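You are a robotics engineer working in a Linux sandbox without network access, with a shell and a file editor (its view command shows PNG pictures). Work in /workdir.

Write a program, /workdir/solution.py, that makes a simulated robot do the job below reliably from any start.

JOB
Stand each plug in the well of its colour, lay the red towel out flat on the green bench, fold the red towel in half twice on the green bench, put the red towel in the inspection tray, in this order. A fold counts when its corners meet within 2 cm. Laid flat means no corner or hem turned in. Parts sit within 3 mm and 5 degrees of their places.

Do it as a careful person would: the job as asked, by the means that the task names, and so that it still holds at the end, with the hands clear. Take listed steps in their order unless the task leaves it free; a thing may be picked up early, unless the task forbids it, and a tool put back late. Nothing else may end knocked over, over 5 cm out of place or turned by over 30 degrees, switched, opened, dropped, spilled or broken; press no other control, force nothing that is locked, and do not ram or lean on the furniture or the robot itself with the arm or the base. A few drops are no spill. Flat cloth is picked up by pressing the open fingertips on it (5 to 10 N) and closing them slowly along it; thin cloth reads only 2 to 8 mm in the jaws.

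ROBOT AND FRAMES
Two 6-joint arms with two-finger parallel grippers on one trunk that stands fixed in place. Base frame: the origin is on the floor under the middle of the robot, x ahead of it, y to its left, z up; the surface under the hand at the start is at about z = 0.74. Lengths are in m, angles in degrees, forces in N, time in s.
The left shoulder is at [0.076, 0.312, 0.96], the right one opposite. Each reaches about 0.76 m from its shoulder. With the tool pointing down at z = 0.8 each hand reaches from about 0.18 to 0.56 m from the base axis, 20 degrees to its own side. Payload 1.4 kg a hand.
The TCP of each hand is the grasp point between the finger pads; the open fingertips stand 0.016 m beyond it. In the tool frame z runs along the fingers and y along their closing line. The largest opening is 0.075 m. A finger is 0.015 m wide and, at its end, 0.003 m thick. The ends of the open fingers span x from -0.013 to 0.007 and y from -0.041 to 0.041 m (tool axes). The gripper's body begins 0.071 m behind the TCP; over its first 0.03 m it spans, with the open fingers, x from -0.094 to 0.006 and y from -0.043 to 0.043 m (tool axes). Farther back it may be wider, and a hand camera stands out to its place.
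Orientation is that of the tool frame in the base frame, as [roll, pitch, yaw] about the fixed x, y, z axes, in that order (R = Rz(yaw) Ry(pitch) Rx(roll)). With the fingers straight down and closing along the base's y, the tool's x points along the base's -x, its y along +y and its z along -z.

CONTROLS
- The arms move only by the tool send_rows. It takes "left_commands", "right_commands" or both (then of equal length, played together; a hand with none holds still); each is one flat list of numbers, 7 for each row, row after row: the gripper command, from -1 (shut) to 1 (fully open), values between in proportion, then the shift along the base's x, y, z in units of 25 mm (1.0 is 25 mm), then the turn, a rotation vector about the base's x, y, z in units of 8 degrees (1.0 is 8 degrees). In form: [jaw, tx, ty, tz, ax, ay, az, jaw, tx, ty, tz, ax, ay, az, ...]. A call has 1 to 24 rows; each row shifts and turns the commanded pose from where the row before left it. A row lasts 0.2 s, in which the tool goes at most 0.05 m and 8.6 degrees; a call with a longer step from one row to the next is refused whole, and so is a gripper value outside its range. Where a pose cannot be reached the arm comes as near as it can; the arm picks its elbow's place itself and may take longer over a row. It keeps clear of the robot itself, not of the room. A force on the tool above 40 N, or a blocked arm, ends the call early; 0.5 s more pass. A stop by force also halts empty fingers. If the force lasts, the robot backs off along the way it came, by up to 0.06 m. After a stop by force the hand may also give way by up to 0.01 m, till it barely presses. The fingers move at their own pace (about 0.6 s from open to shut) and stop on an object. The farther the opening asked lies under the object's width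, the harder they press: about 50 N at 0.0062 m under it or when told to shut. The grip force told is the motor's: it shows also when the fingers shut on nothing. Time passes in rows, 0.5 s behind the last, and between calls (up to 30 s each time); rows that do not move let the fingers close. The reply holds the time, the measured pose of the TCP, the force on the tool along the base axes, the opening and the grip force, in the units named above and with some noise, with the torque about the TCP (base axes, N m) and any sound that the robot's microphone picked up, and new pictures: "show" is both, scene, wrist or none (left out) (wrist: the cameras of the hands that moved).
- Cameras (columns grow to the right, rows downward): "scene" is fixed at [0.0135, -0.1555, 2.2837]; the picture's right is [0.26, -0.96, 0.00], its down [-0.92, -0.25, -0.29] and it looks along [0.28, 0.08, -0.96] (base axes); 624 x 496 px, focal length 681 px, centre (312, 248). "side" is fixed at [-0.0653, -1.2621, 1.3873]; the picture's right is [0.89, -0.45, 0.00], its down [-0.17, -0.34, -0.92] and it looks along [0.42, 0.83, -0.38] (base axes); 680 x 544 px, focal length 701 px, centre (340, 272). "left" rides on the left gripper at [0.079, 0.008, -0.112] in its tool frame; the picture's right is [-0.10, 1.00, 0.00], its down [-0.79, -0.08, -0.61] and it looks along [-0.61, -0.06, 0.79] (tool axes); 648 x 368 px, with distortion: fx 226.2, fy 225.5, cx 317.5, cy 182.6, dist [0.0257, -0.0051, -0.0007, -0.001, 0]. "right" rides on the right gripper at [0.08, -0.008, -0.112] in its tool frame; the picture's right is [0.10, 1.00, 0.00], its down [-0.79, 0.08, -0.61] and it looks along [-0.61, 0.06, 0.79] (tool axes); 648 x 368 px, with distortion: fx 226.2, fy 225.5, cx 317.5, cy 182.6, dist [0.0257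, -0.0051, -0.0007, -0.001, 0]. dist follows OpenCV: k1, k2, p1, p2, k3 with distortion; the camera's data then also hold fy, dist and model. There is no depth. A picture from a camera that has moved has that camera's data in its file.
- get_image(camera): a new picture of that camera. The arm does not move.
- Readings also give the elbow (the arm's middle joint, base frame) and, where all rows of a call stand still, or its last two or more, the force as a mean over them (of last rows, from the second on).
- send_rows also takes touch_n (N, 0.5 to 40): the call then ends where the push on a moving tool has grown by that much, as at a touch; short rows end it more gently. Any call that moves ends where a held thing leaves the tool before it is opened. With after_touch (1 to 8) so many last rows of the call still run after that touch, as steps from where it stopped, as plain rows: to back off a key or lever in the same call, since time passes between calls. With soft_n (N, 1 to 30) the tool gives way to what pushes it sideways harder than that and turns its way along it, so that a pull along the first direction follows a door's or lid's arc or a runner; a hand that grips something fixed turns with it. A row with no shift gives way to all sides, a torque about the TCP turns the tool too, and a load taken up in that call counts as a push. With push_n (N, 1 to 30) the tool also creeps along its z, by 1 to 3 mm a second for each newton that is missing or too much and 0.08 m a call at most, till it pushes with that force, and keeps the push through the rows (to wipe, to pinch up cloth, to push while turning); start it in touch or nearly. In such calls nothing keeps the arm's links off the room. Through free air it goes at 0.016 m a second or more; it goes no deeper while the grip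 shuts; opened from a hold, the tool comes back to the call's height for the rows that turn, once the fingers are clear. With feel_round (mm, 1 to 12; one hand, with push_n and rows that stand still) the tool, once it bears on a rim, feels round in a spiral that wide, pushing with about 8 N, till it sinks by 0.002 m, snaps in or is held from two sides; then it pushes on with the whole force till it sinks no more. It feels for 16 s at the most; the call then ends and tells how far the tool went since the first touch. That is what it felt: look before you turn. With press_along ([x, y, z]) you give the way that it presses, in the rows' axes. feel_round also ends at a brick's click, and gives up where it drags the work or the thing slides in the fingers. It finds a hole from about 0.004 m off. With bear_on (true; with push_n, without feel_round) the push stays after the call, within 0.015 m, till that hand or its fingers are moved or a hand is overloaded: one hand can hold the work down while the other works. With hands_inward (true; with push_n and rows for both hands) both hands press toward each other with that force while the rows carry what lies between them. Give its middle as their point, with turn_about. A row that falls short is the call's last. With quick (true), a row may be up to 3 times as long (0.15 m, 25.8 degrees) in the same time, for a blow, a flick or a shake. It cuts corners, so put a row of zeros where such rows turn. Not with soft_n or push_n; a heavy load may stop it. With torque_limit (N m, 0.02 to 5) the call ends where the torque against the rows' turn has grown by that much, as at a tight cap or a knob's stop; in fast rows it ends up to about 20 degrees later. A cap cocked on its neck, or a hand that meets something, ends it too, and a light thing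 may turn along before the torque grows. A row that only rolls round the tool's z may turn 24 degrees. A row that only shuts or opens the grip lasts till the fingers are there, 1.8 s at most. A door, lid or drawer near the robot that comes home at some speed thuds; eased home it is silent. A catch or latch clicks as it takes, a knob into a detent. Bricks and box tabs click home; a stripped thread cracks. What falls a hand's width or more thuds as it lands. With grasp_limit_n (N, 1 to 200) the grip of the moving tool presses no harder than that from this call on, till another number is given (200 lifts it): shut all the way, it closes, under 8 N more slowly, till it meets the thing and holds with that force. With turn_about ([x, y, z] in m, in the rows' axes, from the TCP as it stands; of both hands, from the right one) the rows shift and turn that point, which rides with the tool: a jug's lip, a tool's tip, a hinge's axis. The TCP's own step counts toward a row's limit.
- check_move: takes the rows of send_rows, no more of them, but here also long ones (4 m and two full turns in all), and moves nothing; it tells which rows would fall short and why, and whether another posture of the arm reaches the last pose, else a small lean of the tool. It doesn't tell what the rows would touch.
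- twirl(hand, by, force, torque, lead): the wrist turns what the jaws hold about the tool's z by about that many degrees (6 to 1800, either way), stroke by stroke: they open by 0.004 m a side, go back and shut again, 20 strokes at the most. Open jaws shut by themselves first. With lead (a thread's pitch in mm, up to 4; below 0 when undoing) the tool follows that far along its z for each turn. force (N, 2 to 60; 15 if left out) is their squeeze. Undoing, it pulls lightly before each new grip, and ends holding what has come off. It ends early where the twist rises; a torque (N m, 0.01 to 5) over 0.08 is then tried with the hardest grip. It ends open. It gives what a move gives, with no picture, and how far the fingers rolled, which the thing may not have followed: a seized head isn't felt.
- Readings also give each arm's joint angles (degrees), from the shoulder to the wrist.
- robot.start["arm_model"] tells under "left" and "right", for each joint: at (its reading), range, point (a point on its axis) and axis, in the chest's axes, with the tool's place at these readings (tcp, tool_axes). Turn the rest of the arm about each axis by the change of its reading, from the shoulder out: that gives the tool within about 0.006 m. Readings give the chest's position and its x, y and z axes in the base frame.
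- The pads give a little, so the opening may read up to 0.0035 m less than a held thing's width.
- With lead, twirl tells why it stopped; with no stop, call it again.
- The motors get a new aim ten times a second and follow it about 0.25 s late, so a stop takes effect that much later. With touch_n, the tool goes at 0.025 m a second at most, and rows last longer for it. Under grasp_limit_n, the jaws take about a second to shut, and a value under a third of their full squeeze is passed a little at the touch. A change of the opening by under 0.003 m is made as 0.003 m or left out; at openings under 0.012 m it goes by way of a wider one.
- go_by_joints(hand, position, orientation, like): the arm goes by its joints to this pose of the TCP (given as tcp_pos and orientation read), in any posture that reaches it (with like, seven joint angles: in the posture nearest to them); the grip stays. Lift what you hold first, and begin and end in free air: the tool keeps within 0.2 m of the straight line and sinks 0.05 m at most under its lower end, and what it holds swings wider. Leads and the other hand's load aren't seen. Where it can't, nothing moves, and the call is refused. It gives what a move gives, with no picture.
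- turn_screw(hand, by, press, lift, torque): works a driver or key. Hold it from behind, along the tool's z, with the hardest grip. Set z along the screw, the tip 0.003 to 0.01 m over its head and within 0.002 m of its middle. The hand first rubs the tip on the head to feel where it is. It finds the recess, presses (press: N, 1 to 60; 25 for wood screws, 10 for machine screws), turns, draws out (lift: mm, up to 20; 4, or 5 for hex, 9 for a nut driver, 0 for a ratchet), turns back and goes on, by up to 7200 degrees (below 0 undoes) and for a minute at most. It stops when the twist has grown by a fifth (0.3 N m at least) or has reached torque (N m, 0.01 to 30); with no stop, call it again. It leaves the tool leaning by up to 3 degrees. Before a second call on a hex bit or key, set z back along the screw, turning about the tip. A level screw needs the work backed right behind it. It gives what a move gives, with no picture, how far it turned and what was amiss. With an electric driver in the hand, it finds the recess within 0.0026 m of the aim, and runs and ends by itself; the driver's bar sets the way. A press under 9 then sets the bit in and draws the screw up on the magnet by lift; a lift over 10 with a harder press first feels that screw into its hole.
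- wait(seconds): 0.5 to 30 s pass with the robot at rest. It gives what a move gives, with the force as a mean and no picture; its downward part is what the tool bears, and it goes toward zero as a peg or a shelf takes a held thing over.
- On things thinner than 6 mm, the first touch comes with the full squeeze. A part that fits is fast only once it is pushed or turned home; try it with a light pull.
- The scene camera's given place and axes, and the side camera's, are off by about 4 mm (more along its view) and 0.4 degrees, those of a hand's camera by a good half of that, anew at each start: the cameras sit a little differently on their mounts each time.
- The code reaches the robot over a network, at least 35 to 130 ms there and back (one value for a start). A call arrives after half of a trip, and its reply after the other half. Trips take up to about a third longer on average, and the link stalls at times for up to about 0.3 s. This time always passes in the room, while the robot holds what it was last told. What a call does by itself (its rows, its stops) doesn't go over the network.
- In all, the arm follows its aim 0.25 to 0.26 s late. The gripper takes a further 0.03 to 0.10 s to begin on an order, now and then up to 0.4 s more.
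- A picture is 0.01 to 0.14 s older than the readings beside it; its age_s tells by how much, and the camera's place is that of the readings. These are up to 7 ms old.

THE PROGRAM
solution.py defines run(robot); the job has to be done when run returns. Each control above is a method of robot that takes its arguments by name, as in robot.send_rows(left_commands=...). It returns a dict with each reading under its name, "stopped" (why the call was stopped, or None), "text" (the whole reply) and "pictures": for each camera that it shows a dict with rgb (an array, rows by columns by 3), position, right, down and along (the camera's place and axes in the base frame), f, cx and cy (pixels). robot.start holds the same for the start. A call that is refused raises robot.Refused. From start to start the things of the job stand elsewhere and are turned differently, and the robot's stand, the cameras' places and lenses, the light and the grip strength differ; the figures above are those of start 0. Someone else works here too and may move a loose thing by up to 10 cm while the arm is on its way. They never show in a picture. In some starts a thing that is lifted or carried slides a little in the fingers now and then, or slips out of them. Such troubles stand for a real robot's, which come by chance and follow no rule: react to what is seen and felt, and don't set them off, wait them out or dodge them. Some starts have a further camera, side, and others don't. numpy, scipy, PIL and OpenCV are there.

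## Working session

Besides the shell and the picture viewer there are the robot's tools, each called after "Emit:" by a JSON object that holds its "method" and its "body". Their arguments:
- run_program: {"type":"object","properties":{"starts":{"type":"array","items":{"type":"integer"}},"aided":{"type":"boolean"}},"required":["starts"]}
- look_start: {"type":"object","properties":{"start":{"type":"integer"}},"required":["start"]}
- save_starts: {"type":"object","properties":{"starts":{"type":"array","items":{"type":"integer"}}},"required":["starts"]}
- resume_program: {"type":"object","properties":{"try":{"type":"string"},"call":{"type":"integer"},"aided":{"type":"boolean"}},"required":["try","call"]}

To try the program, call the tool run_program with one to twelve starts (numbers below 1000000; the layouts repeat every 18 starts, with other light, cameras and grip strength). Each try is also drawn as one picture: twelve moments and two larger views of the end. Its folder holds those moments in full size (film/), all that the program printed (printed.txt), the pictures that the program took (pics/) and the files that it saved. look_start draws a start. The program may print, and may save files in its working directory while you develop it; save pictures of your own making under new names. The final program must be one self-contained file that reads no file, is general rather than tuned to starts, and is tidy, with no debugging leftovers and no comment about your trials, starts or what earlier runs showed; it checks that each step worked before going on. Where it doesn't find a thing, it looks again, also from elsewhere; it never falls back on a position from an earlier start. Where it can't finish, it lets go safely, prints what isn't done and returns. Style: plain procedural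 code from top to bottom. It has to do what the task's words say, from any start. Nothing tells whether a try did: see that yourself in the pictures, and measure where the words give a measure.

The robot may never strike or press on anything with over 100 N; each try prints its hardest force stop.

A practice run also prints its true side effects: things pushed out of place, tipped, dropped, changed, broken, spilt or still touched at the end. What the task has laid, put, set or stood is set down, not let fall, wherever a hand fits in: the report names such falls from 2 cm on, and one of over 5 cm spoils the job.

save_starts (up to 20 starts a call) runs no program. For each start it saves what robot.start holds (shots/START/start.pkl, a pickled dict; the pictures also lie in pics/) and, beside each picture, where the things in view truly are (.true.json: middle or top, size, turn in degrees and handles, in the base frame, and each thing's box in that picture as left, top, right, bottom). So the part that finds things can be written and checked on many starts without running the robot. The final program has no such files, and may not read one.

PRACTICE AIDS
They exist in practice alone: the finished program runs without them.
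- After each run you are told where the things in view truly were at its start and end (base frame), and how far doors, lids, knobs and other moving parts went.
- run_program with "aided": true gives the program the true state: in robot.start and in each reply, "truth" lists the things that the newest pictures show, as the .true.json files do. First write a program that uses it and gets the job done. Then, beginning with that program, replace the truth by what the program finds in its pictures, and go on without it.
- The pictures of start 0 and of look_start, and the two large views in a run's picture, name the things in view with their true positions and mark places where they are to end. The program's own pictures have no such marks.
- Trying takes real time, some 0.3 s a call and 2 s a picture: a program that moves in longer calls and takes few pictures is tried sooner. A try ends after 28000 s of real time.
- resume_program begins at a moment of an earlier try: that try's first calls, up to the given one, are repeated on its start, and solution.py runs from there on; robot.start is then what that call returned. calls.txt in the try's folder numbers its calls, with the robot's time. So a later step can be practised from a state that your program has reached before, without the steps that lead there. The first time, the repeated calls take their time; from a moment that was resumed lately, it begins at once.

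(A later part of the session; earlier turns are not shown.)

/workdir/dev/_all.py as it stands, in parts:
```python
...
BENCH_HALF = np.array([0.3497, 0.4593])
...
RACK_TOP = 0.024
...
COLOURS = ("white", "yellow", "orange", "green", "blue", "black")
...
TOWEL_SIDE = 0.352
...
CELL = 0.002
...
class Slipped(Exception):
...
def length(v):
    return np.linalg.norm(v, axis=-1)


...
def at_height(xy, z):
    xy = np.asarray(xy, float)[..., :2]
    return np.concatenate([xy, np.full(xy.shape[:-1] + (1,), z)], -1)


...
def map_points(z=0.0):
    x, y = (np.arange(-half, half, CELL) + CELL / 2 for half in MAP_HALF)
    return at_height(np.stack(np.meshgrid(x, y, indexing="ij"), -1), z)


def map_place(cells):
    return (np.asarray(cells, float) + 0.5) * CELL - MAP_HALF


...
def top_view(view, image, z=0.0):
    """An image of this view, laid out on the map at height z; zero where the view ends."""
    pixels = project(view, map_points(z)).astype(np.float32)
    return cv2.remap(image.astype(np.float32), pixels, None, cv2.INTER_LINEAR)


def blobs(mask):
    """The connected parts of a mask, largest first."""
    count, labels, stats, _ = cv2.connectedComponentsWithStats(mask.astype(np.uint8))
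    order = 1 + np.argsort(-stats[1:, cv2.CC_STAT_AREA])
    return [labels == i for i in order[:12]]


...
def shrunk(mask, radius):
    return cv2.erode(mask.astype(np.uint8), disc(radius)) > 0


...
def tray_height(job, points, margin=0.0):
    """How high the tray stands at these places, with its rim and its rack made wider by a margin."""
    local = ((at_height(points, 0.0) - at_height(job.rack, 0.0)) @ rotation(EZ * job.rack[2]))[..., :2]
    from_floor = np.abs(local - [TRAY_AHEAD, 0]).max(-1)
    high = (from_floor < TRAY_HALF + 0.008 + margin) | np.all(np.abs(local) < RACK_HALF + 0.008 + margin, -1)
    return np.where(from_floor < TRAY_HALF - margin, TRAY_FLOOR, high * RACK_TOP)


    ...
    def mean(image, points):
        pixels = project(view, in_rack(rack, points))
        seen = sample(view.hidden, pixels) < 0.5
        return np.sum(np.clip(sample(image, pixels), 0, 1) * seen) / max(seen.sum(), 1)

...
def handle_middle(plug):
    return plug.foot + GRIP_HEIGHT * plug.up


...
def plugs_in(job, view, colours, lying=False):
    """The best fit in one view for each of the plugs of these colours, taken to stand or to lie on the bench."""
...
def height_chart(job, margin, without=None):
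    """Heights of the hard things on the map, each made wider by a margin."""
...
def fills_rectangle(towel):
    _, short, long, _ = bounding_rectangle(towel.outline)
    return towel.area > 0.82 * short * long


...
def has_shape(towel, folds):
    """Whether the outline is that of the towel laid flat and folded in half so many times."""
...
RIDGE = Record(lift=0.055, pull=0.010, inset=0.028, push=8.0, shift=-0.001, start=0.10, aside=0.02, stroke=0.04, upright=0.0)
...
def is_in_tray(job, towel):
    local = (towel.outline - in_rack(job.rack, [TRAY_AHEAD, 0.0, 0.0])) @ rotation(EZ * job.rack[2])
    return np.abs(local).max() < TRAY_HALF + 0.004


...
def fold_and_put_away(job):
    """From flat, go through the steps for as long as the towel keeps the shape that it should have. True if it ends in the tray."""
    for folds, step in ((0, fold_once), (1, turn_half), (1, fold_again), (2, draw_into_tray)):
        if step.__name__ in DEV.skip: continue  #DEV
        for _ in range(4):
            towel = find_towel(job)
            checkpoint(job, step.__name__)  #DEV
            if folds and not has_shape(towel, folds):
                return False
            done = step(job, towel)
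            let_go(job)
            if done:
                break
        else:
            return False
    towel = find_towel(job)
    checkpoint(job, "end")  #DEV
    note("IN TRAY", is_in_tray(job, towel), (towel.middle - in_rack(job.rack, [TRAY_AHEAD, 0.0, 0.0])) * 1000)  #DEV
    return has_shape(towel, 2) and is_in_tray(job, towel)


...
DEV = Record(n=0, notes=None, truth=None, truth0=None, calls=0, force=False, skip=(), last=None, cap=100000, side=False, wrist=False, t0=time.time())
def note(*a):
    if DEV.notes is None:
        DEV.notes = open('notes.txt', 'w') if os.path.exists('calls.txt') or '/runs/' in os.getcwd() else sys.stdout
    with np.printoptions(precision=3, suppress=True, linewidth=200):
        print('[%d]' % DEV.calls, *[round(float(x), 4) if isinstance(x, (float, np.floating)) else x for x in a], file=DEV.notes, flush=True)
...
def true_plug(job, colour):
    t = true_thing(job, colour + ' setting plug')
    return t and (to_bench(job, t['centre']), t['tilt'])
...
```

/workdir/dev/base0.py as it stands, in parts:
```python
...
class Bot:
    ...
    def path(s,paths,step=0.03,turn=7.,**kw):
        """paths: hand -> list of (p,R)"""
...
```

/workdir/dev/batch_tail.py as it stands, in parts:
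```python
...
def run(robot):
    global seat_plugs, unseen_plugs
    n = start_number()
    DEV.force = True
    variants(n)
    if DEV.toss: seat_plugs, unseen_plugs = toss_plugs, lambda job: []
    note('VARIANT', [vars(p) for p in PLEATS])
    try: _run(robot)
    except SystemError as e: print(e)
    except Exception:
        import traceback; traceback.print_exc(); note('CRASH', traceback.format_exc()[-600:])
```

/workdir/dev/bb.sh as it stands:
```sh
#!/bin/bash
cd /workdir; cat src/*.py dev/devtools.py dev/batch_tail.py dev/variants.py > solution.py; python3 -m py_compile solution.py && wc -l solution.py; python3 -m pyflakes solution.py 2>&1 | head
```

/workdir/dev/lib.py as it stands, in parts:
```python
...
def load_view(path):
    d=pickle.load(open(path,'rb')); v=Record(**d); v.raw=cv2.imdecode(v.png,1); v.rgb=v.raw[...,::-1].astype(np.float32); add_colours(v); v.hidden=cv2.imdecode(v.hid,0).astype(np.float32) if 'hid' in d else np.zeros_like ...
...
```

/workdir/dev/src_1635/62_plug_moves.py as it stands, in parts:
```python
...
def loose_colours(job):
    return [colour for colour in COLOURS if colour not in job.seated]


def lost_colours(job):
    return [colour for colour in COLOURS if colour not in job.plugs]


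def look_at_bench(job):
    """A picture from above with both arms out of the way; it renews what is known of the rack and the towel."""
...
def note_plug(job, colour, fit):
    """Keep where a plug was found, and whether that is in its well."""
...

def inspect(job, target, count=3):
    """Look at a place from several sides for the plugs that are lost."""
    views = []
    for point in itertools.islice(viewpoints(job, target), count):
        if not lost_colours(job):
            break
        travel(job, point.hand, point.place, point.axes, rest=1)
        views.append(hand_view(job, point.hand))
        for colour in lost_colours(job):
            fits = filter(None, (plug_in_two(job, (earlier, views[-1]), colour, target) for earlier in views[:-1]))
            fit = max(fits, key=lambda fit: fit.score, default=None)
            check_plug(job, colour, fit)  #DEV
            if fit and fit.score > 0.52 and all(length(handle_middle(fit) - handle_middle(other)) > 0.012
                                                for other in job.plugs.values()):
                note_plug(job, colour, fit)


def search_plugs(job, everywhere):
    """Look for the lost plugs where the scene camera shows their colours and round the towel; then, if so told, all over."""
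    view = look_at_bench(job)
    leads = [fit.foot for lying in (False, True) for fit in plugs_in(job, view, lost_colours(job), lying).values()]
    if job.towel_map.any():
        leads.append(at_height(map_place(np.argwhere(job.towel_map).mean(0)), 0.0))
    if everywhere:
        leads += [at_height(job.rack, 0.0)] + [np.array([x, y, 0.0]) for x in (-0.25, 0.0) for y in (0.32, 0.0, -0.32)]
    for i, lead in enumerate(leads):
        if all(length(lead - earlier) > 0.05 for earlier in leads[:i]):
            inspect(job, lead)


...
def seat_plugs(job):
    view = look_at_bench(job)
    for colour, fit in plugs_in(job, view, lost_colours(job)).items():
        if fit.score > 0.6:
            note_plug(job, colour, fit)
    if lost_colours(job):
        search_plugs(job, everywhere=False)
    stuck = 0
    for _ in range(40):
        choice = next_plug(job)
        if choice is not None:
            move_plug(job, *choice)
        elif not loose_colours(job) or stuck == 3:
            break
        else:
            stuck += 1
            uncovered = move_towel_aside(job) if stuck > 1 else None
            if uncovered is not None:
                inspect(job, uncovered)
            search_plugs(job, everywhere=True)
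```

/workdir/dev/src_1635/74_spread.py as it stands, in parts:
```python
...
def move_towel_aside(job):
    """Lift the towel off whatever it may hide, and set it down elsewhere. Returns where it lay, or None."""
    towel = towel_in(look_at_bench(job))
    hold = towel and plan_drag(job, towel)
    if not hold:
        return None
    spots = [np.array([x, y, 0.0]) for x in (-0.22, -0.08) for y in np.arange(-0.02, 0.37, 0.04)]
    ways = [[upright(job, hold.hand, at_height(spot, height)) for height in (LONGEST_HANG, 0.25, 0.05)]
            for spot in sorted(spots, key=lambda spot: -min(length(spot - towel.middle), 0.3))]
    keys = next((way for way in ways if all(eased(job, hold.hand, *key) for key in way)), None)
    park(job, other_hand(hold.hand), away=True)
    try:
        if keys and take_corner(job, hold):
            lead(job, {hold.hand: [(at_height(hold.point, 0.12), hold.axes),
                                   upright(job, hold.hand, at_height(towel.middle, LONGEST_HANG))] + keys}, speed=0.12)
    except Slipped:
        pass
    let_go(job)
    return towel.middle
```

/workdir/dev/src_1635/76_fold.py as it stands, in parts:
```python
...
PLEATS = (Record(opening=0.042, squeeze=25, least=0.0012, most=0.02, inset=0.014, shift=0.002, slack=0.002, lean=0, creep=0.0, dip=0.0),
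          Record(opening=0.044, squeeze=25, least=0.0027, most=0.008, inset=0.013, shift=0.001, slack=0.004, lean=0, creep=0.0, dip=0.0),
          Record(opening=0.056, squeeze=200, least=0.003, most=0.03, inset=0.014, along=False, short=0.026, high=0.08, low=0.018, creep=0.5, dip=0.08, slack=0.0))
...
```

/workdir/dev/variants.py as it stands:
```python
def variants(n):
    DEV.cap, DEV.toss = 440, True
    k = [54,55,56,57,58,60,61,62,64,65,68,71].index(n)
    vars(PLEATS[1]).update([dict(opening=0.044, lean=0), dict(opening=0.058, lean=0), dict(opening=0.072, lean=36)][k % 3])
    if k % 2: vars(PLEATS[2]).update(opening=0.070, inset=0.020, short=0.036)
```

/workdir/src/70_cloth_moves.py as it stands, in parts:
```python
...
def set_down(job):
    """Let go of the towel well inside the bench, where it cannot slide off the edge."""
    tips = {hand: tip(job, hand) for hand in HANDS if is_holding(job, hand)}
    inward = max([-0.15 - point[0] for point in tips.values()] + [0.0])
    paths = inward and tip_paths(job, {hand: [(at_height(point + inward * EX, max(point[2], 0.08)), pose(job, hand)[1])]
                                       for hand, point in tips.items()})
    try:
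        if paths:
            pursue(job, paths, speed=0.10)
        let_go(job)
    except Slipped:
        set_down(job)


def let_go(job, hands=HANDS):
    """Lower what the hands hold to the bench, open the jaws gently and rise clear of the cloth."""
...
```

View /workdir/dev/a.png

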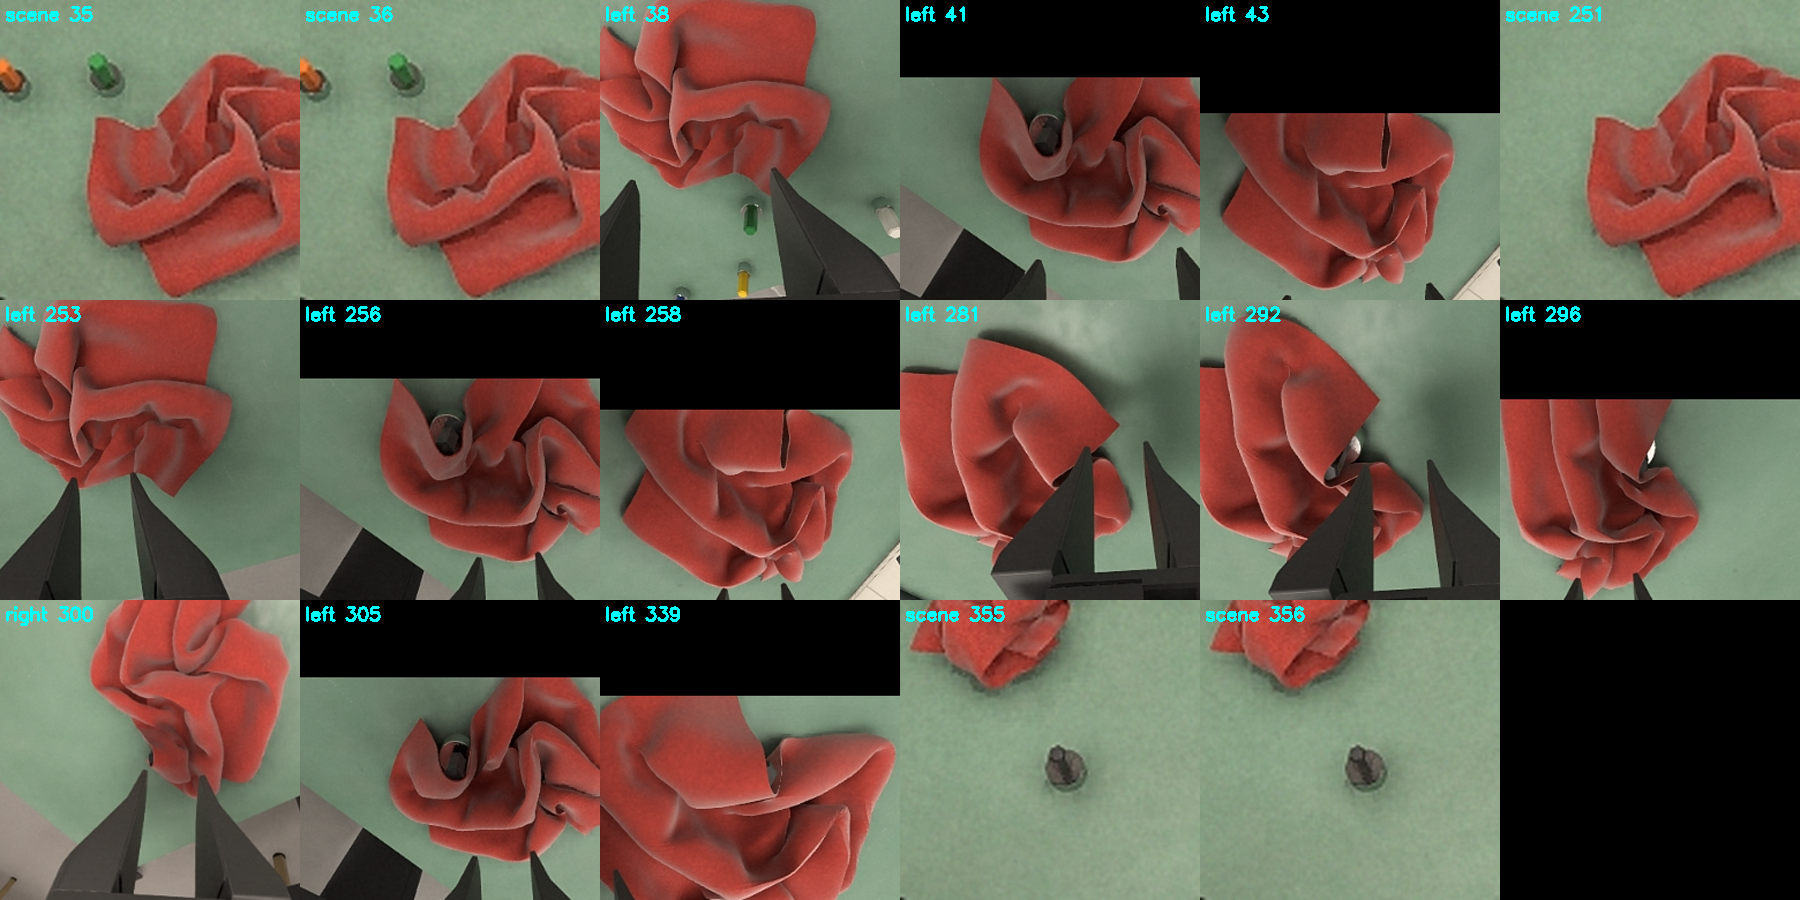

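```bash
cd /workdir && python3 - <<'E'
p='src/62_plug_moves.py'; s=open(p).read()
s=s.replace("""            if fit and fit.score > 0.52 and all(length(handle_middle(fit) - handle_middle(other)) > 0.012
                                                for other in job.plugs.values()):
                note_plug(job, colour, fit)
""","""            if fit and is_plug(job, colour, fit):
                note_plug(job, colour, fit)
""")
s=s.replace('''def inspect(job, target, count=3):''','''def is_plug(job, colour, fit):
    """Whether to trust a fit. The wells and the rim of the tray look much like a black plug that has fallen."""
    doubtful = colour == "black" and fit.up[2] < 0.97 and tray_height(job, handle_middle(fit), 0.02) == RACK_TOP
    return fit.score > 0.52 + 0.18 * doubtful and all(length(handle_middle(fit) - handle_middle(other)) > 0.012 for other in job.plugs.values())


def strange_spots(job, view):
    """Where a view shows something small on the bench that is not known."""
    strange = (top_view(view, np.maximum(view.bench, view.red), 0.01) < 0.35) & np.all(np.abs(map_points()[..., :2]) < BENCH_HALF, -1)
    parts = blobs(shrunk(strange & (height_chart(job, 0.02) == 0), 3))
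    return [at_height(map_place(np.argwhere(part).mean(0)), 0.0) for part in parts if part.sum() * CELL ** 2 < 0.002][:4]


def inspect(job, target, count=3):''')
s=s.replace('''    """Look for the lost plugs where the scene camera shows their colours and round the towel; then, if so told, all over."""
    view = look_at_bench(job)
    leads = [fit.foot for lying in (False, True) for fit in plugs_in(job, view, lost_colours(job), lying).values()]
''','''    """Look for the lost plugs where the scene camera shows something like them and round the towel; then, if so told, all over."""
    view = look_at_bench(job)
    leads = strange_spots(job, view) + [fit.foot for lying in (False, True) for fit in plugs_in(job, view, lost_colours(job), lying).values()]
''')
s=s.replace("""        elif not loose_colours(job) or stuck == 3:
            break
        else:
            stuck += 1
            uncovered = move_towel_aside(job) if stuck > 1 else None
            if uncovered is not None:
                inspect(job, uncovered)
            search_plugs(job, everywhere=True)
""","""        elif not loose_colours(job) or stuck == 7:
            break
        else:
            stuck += 1
            job.plugs = {colour: job.plugs[colour] for colour in job.seated}
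            if stuck % 3 != 1:
                move_towel_aside(job)
            search_plugs(job, everywhere=stuck in (4, 7))
""")
open(p,'w').write(s)
p='src/74_spread.py'; s=open(p).read()
s=s.replace('''and set it down elsewhere. Returns where it lay, or None."""''','''and set it down elsewhere."""''')
s=s.replace('''    if not hold:
        return None
    spots =''','''    if not hold:
        return
    spots =''')
s=s.replace('''    let_go(job)
    return towel.middle''','''    let_go(job)''')
open(p,'w').write(s)
E
cat > dev/u5.py <<'E'
import sys; sys.path.insert(0,'/workdir/dev')
from lib import *
import re,_all
seen=set()
for f in sorted(glob.glob('runs/06[45]*/v/0[12]*_scene.pkl')):
    s=re.findall(r'start(\d+)',f)[0]
    if s in seen: continue
    v=load_view(f)
    if v.rack is None: continue
    seen.add(s); job=v.job; job.plugs={}; job.seated=set()
    for c,fit in plugs_in(job,v,COLOURS).items():
        if fit.score>0.6: note_plug(job,c,fit)
    DEV.truth=v.truth; DEV.truth0=v.truth0
    print(s,{c:true_plug(job,c) and true_plug(job,c)[0][:2] for c in lost_colours(job)},[p[:2] for p in strange_spots(job,v)])
E
python3 dev/u5.py | cut -c1-250; cat src/70_cloth_moves.py
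```

```text
22 {'black': array([-0.254,  0.288])} [array([-0.252,  0.289]), array([0.149, 0.04 ]), array([ 0.255, -0.214])]
23 {'black': array([-0.242,  0.311])} [array([-0.241,  0.313])]
24 {'orange': array([-0.088,  0.279]), 'green': array([0.009, 0.258]), 'black': array([-0.177,  0.322])} [array([-0.178,  0.322]), array([-0.083,  0.281])]
25 {} []
26 {'yellow': array([0.027, 0.382]), 'green': array([0.097, 0.373]), 'blue': array([-0.048,  0.164])} [array([-0.049,  0.164]), array([0.33 , 0.446]), array([0.028, 0.383])]
27 {} []
29 {'black': array([-0.101,  0.228])} [array([-0.104,  0.228])]
30 {'black': array([-0.187,  0.218])} []
31 {} []
32 {} []
35 {} []
37 {} []
36 {} [array([0.343, 0.452])]
38 {} [array([ 0.169, -0.086])]
40 {'black': array([-0.254,  0.288])} [array([-0.251,  0.29 ])]
41 {} []
42 {} [array([-0.342,  0.002])]
43 {} []
44 {} []
47 {'green': array([-0.289,  0.159])} [array([-0.278,  0.147]), array([-0.143,  0.05 ])]
48 {'black': None} []
50 {} [array([-0.343,  0.128])]
53 {} []


# ---------------------------------------------------------------- handling cloth

def wrapped(angle):
    return (angle + np.pi) % (2 * np.pi) - np.pi


def tip(job, hand):
    place, axes = pose(job, hand)
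    return place + TIP * axes[:, 2]


def tool_yaw(axes):
    return heading(axes[:, 1]) - np.pi / 2


def ground_place(point, axes):
    """Where the TCP is when the lowest part of the fingertips is at this point."""
    return point - axes @ [np.interp(axes[2, 0], [-0.15, 0.15], [0.006, -0.010]), 0, TIP]


def elbow_is_bent(q, axes):
    """A straight arm reads forces badly; the less the hand leans, the more easily it can bend the elbow by leaning."""
    return np.degrees(q[2]) > np.interp(-axes[2, 2], [0.3, 0.75, 1.0], [34, 48, 58])


def pinch_holds(job, around, hand, spots, leans=(0, 12, 24, 36, 46, 54, -15, -30)):
    """Ways for a hand to pinch cloth, the best first. Each spot gives a point, the heading that the jaws close along,
    their opening and a cost."""
    holds = []
    on_bench = [spot for spot in spots
                if np.all((np.abs(spot.point) + np.abs(direction(spot.closing)) * spot.opening / 2)[:2] < BENCH_HALF - 0.004)]
    for spot, side in itertools.product(on_bench, (-90, 90)):
        yaw, ways = spot.closing + np.radians(side), []
        for lean in leans:
            axes = tool_axes(yaw, np.radians(lean))
            place = ground_place(spot.point + 0.003 * EZ, axes)
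            cost = pose_cost(job, around, hand, place, axes) + (lean / 18) ** 2 + spot.cost
            cost += 5 * (not elbow_is_bent(motor_joints(job, hand, place + 0.03 * EZ, axes), axes))
            ways.append(Record(**{**vars(spot), "cost": cost}, hand=hand, yaw=yaw, axes=axes))
        holds.append(min(ways, key=lambda way: way.cost))
    return sorted((hold for hold in holds if hold.cost < np.inf), key=lambda hold: hold.cost)


def corner_holds(job, around, hand, corner):
    """Ways to pinch the very tip of a corner: one finger pins it, the other sweeps it up from the bench."""
    spots = []
    for turn in np.radians([0, -22, 22, -45, 45]):
        closing = direction(heading(corner.inward) + turn)
        spots.append(Record(point=corner.tip + 0.023 * corner.inward + (0.007 * abs(turn) - 0.015) * closing,
                            closing=heading(closing), opening=0.030, cost=(turn / 0.6) ** 2, corner=corner))
    return pinch_holds(job, around, hand, spots)


def dipped(axes, inward, dip):
    """These axes, tipped so that the outer finger is the lower one; or the inner finger, if the dip is negative."""
    return rotation(np.cross(inward, EZ) * dip) @ axes


def press(job, poses, push):
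    """Bring the fingertips of one hand or of both from close above to these poses, and press them down."""
    above = {hand: [(place + 0.02 * EZ, axes)] for hand, (place, axes) in poses.items()}
    move(job, above, speed=0.08, rest=1)
    for hand in poses:
        settle(job, hand, *above[hand][0])
        if length(pose(job, hand)[0] - above[hand][0][0]) > 0.025:
            raise Trouble("the %s hand cannot get to the towel" % hand)
    move(job, {hand: [(place + 0.001 * EZ, axes)] for hand, (place, axes) in poses.items()}, speed=0.04, touch_n=TOUCH)
    send(job, {hand: [[jaw(job, hand), 0, 0, 0, 0, 0, 0]] * 4 for hand in poses}, push_n=push, press_along=[0, 0, -1])


def rub(job, creeps, opening, squeeze=FULL_SQUEEZE, push=FIRM_PUSH):
    """Close or open the jaws slowly while the fingertips press on the cloth; each hand creeps with them by so much
    for each unit that they close."""
    for hand in creeps:
        job.arms[hand].opening, job.arms[hand].least_width = opening, -1.0
    for _ in range(4):
        now = max(job.reply[hand + "_grip_width"] for hand in creeps)
        widths = np.r_[np.arange(now, max(opening, 0.0125), 0.012 if opening > now else -0.006), [opening] * (1 if opening > now else 3)]
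        rows = {hand: [[2 * width / FULL_OPEN - 1, *job.frame @ creep * -opened / 0.025, 0, 0, 0]
                       for width, opened in zip(widths[1:], np.diff(widths))] for hand, creep in creeps.items()}
        if send(job, rows, push_n=push, press_along=[0, 0, -1], grasp_limit_n=squeeze) or now < 0.0125:
            break
    [state(job, hand, "pinched", tip(job, hand)) for hand in creeps]  #DEV


def rise(job, hands, by):
    move(job, {hand: [(pose(job, hand)[0] + by * EZ, pose(job, hand)[1])] for hand in hands}, speed=0.05, rest=1)


def pinch(job, hand, place, axes, creep):
    """Pinch up some cloth firmly. True if the hand has some."""
    press(job, {hand: (place, axes)}, FIRM_PUSH)
    rub(job, {hand: creep}, 0.0)
    rise(job, [hand], 0.015)
    job.arms[hand].least_width = CLOTH_LEAST / 2 if job.reply[hand + "_grip_width"] > CLOTH_LEAST else -1.0
    return is_holding(job, hand)


def take_corner(job, hold, top_first=False):
    """Look at the place of a hold from close by, as it may have moved, and pinch it; after a miss, a little farther in.
    With both fingers on the cloth, they take only the top one of two corners."""
    hand, corner, offset, closing = hold.hand, Record(**vars(hold.corner)), hold.point - hold.corner.tip, direction(hold.closing)
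    tries = [(0.019, 0.030, 0.0)] * top_first + [(farther, 0.030 + farther / 2, 0.04) for farther in (0.0, 0.003, 0.008, 0.015)]
    for attempt, (farther, opening, dip) in enumerate(tries):
        axes = dipped(hold.axes, closing, dip)
        place = ground_place(corner.tip + offset + farther * corner.inward, axes)
        job.arms[hand].opening = opening
        travel(job, hand, place + 0.07 * EZ, axes, height=0.06 if attempt else 0.10, rest=1)
        view = hand_view(job, hand)
        moved = corner_shift(view, corner)
        note("corner moved", moved)  #DEV
        if moved is None:
            return False
        corner.tip = corner.tip + moved
        if pinch(job, hand, place + moved - at_height(drift(job, hand, view), 0.0), axes, 0.6 * closing):
            hold.point = corner.tip + offset + farther * corner.inward
            return True
    return False


def body_height(job, hand, q):
    """How far the arm and the hand, but for its fingers, stay above the bench."""
    middles, radii = arm_balls(job, hand, q, 0.01)
    return (middles[:, 2] - radii)[10:].min()


def eased(job, hand, point, axes):
    """The pose with the fingertips at this point, leant from these axes no more than the arm's reach asks; or None."""
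    across = np.cross(direction(heading(point - arm_base(job, hand))), EZ)
    leans = [across * lean for lean in range(-72, 125, 4)] + [job.frame[1] * lean for lean in range(4, 45, 4)]
    for lean in sorted(leans, key=length):
        leant = rotation(np.radians(lean)) @ axes
        q = motor_joints(job, hand, point - TIP * leant[:, 2], leant)
        if slack(q) > 4 and elbow_is_bent(q, leant) and room(job, hand, q, 0.01) > 0.008 and body_height(job, hand, q) > 0.012:
            return point - TIP * leant[:, 2], leant
    return None


def upright(job, hand, point, yaw=None):
    """A key for tip_paths: the fingers point down at this point, and are turned as near to a yaw as the wrist allows."""
    out = heading(point - arm_base(job, hand))
    return np.asarray(point, float), tool_axes(out if yaw is None else out + np.clip(wrapped(yaw - out), -1.9, 1.9))


def arms_meet(job, joints):
    """Whether two arms with shut jaws come too close while they go in step through these joint angles."""
    return len(joints) == 2 and any(arm_gap(*(arm_balls(job, hand, q, 0.01) for hand, q in zip(joints, qs))) < 0.003
                                    for qs in zip(*joints.values()))


def tip_paths(job, keys, starts=None):
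    """Poses that lead the fingertips of hands in step and in straight lines through keys (a point and the wanted axes);
    None if that cannot be done."""
    stops = {}
    for hand in keys:
        poses = [starts[hand] if starts else pose(job, hand)] + [eased(job, hand, *key) for key in keys[hand]]
        if any(stop is None for stop in poses):
            return None
        stops[hand] = np.array([np.r_[place + TIP * axes[:, 2], motor_joints(job, hand, place, axes)] for place, axes in poses])
    if arms_meet(job, {hand: rows[1:, 3:] for hand, rows in stops.items()}):
        return None
    spans = np.max([np.maximum(length(steps[:, :3]) / 0.029, np.abs(steps[:, 3:]).max(1) / 0.13)
                    for steps in (np.diff(rows, axis=0) for rows in stops.values())], 0)
    paths = {hand: [eased(job, hand, row[:3], true_pose(job, hand, row[3:])[1])
                    for a, b, span in zip(rows, rows[1:], spans) for row in np.linspace(a, b, 2 + int(span))[1:]]
             for hand, rows in stops.items()}
    if any(step is None for path in paths.values() for step in path):
        return None
    return None if arms_meet(job, {hand: [motor_joints(job, hand, *step) for step in paths[hand]] for hand in paths}) else paths


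def pursue(job, paths, **options):
    """Lead hands along paths. Cloth that settles in the jaws stops the call as if it were lost; go on from there."""
    for _ in range(5):
        if move(job, paths, **options) or "left the tool" not in job.reply["stopped"]:
            return
        done = np.argmin(np.sum([[length(place - pose(job, hand)[0]) for place, _ in paths[hand]] for hand in paths], 0))
        paths = {hand: path[done:] for hand, path in paths.items()}


def lead(job, keys, **options):
    paths = tip_paths(job, keys)
    if paths is None:
        raise Trouble("the towel cannot be led that way")
    pursue(job, paths, **options)


def set_down(job):
    """Let go of the towel well inside the bench, where it cannot slide off the edge."""
    tips = {hand: tip(job, hand) for hand in HANDS if is_holding(job, hand)}
    inward = max([-0.15 - point[0] for point in tips.values()] + [0.0])
    paths = inward and tip_paths(job, {hand: [(at_height(point + inward * EX, max(point[2], 0.08)), pose(job, hand)[1])]
                                       for hand, point in tips.items()})
    try:
        if paths:
            pursue(job, paths, speed=0.10)
        let_go(job)
    except Slipped:
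        set_down(job)


def let_go(job, hands=HANDS):
    """Lower what the hands hold to the bench, open the jaws gently and rise clear of the cloth."""
    for hand in hands:
        if is_holding(job, hand) and tip(job, hand)[2] > 0.06:
            go_vertically(job, hand, 0.05)
    shut = [hand for hand in hands if job.reply[hand + "_grip_width"] < 0.015]
    if shut:
        set_jaws(job, shut, 0.03, rows=3)
    for hand in hands:
        if tip(job, hand)[2] < 0.09:
            go_vertically(job, hand, 0.10)


def go_vertically(job, hand, height):
    place, axes = pose(job, hand)
    goal = at_height(tip(job, hand), height)
    move(job, tip_paths(job, {hand: [(goal, axes)]}) or {hand: [(goal - TIP * axes[:, 2], axes)]}, speed=0.08)
```

```bash
cd /workdir && python3 - <<'E'
p='dev/batch_tail.py'; s=open(p).read()
s=s.replace("note('VARIANT', [vars(p) for p in PLEATS])","note('VARIANT', vars(RIDGE))").replace("    DEV.force = True\n","")
open(p,'w').write(s)
open('dev/variants.py','w').write('''def variants(n):
    DEV.cap, DEV.toss = 440, True
    k = [72,73,74,75,77,78,79,81,85,86,88,89].index(n)
    vars(RIDGE).update([dict(inset=0.028, lift=0.05, pull=0.008), dict(inset=0.026, lift=0.07, pull=0.015), dict(upright=200, inset=0.020, lift=0.06, pull=0.012)][k % 3], stroke=0.055)
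''')
p='src/76_fold.py'; s=open(p).read()
s=s.replace("    return has_shape(towel, 2) and is_in_tray(job, towel)","    has_shape(towel, 2)  #DEV\n    return is_in_tray(job, towel) and fills_rectangle(towel) and towel.area > 0.8 * TOWEL_SIDE ** 2 / 4")
open(p,'w').write(s)
E
dev/bb.sh; cat dev/t47.py | head -30; cat > dev/u6.py <<'E'
import sys; sys.path.insert(0,'/workdir/dev')
from lib import *
import _all, builtins, ast
src=open('/workdir/solution.py').read(); tree=ast.parse(src)
defined=set(dir(builtins))
for n in ast.walk(tree):
    if isinstance(n,(ast.FunctionDef,ast.ClassDef)): defined.add(n.name)
    elif isinstance(n,ast.Name) and isinstance(n.ctx,ast.Store): defined.add(n.id)
    elif isinstance(n,ast.arg): defined.add(n.arg)
    elif isinstance(n,ast.alias): defined.add((n.asname or n.name).split('.')[0])
    elif isinstance(n,ast.ExceptHandler) and n.name: defined.add(n.name)
used={n.id for n in ast.walk(tree) if isinstance(n,ast.Name) and isinstance(n.ctx,ast.Load)}
print('undefined',used-defined)
top=[n.name for n in tree.body if isinstance(n,ast.FunctionDef)]+[m.id for n in tree.body if isinstance(n,ast.Assign) for t in n.targets for m in ast.walk(t) if isinstance(m,ast.Name)]
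print('unused',[t for t in top if t not in used])
E
python3 dev/u6.py
```

```text
2678 solution.py
python3.13: No module named pyflakes
import sys; sys.path.insert(0,'/workdir/dev')
from lib import *
import time
def load(run,state):
    d,calls=pickle.load(open('/workdir/runs/%s/state_%s.pkl'%(run,state),'rb'))
    job=Record(**d); vs=[(f,pickle.load(open(f,'rb'))['calls']) for f in sorted(glob.glob('/workdir/runs/%s/v/*_scene.pkl'%run))]
    f=min(vs,key=lambda v:abs(v[1]-calls))[0]; return job,towel_in(load_view(f))
if __name__=='__main__':
  for run,st in (('064_start27','s407'),('064_start35','s362'),('064_start32','s328'),('064_start24',None)):
    if not st: continue
    job,towel=load(run,st); t=time.time(); p=plan_overhang(job,towel); print(run,p and p.cost,time.time()-t, has_shape(towel,0))
    for x in (-0.19,-0.1):
        pts={h:np.array([x,towel_home(job)[1]+s*0.116,0]) for h,s in zip(HANDS,(1,-1))}
        p=plan_slide(job,pts,(pts['left']+pts['right'])/2,[(towel_home(job)+0.131*EX,0.0)]); print('  pull',p and p.cost)
  job,towel=load('058_start5','f4')
  for v in ({},dict(opening=0.054, inset=0.016, along=True, short=0.018, high=0.09)):
    vars(PLEATS[2]).update(v); p=plan_tray(job,towel); print(p and (p.cost,[(h.point,np.degrees(h.yaw),np.degrees(np.arccos(-h.axes[2,2]))) for h in p.holds]))
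undefined set()
unused ['restore', 'about_right']
```

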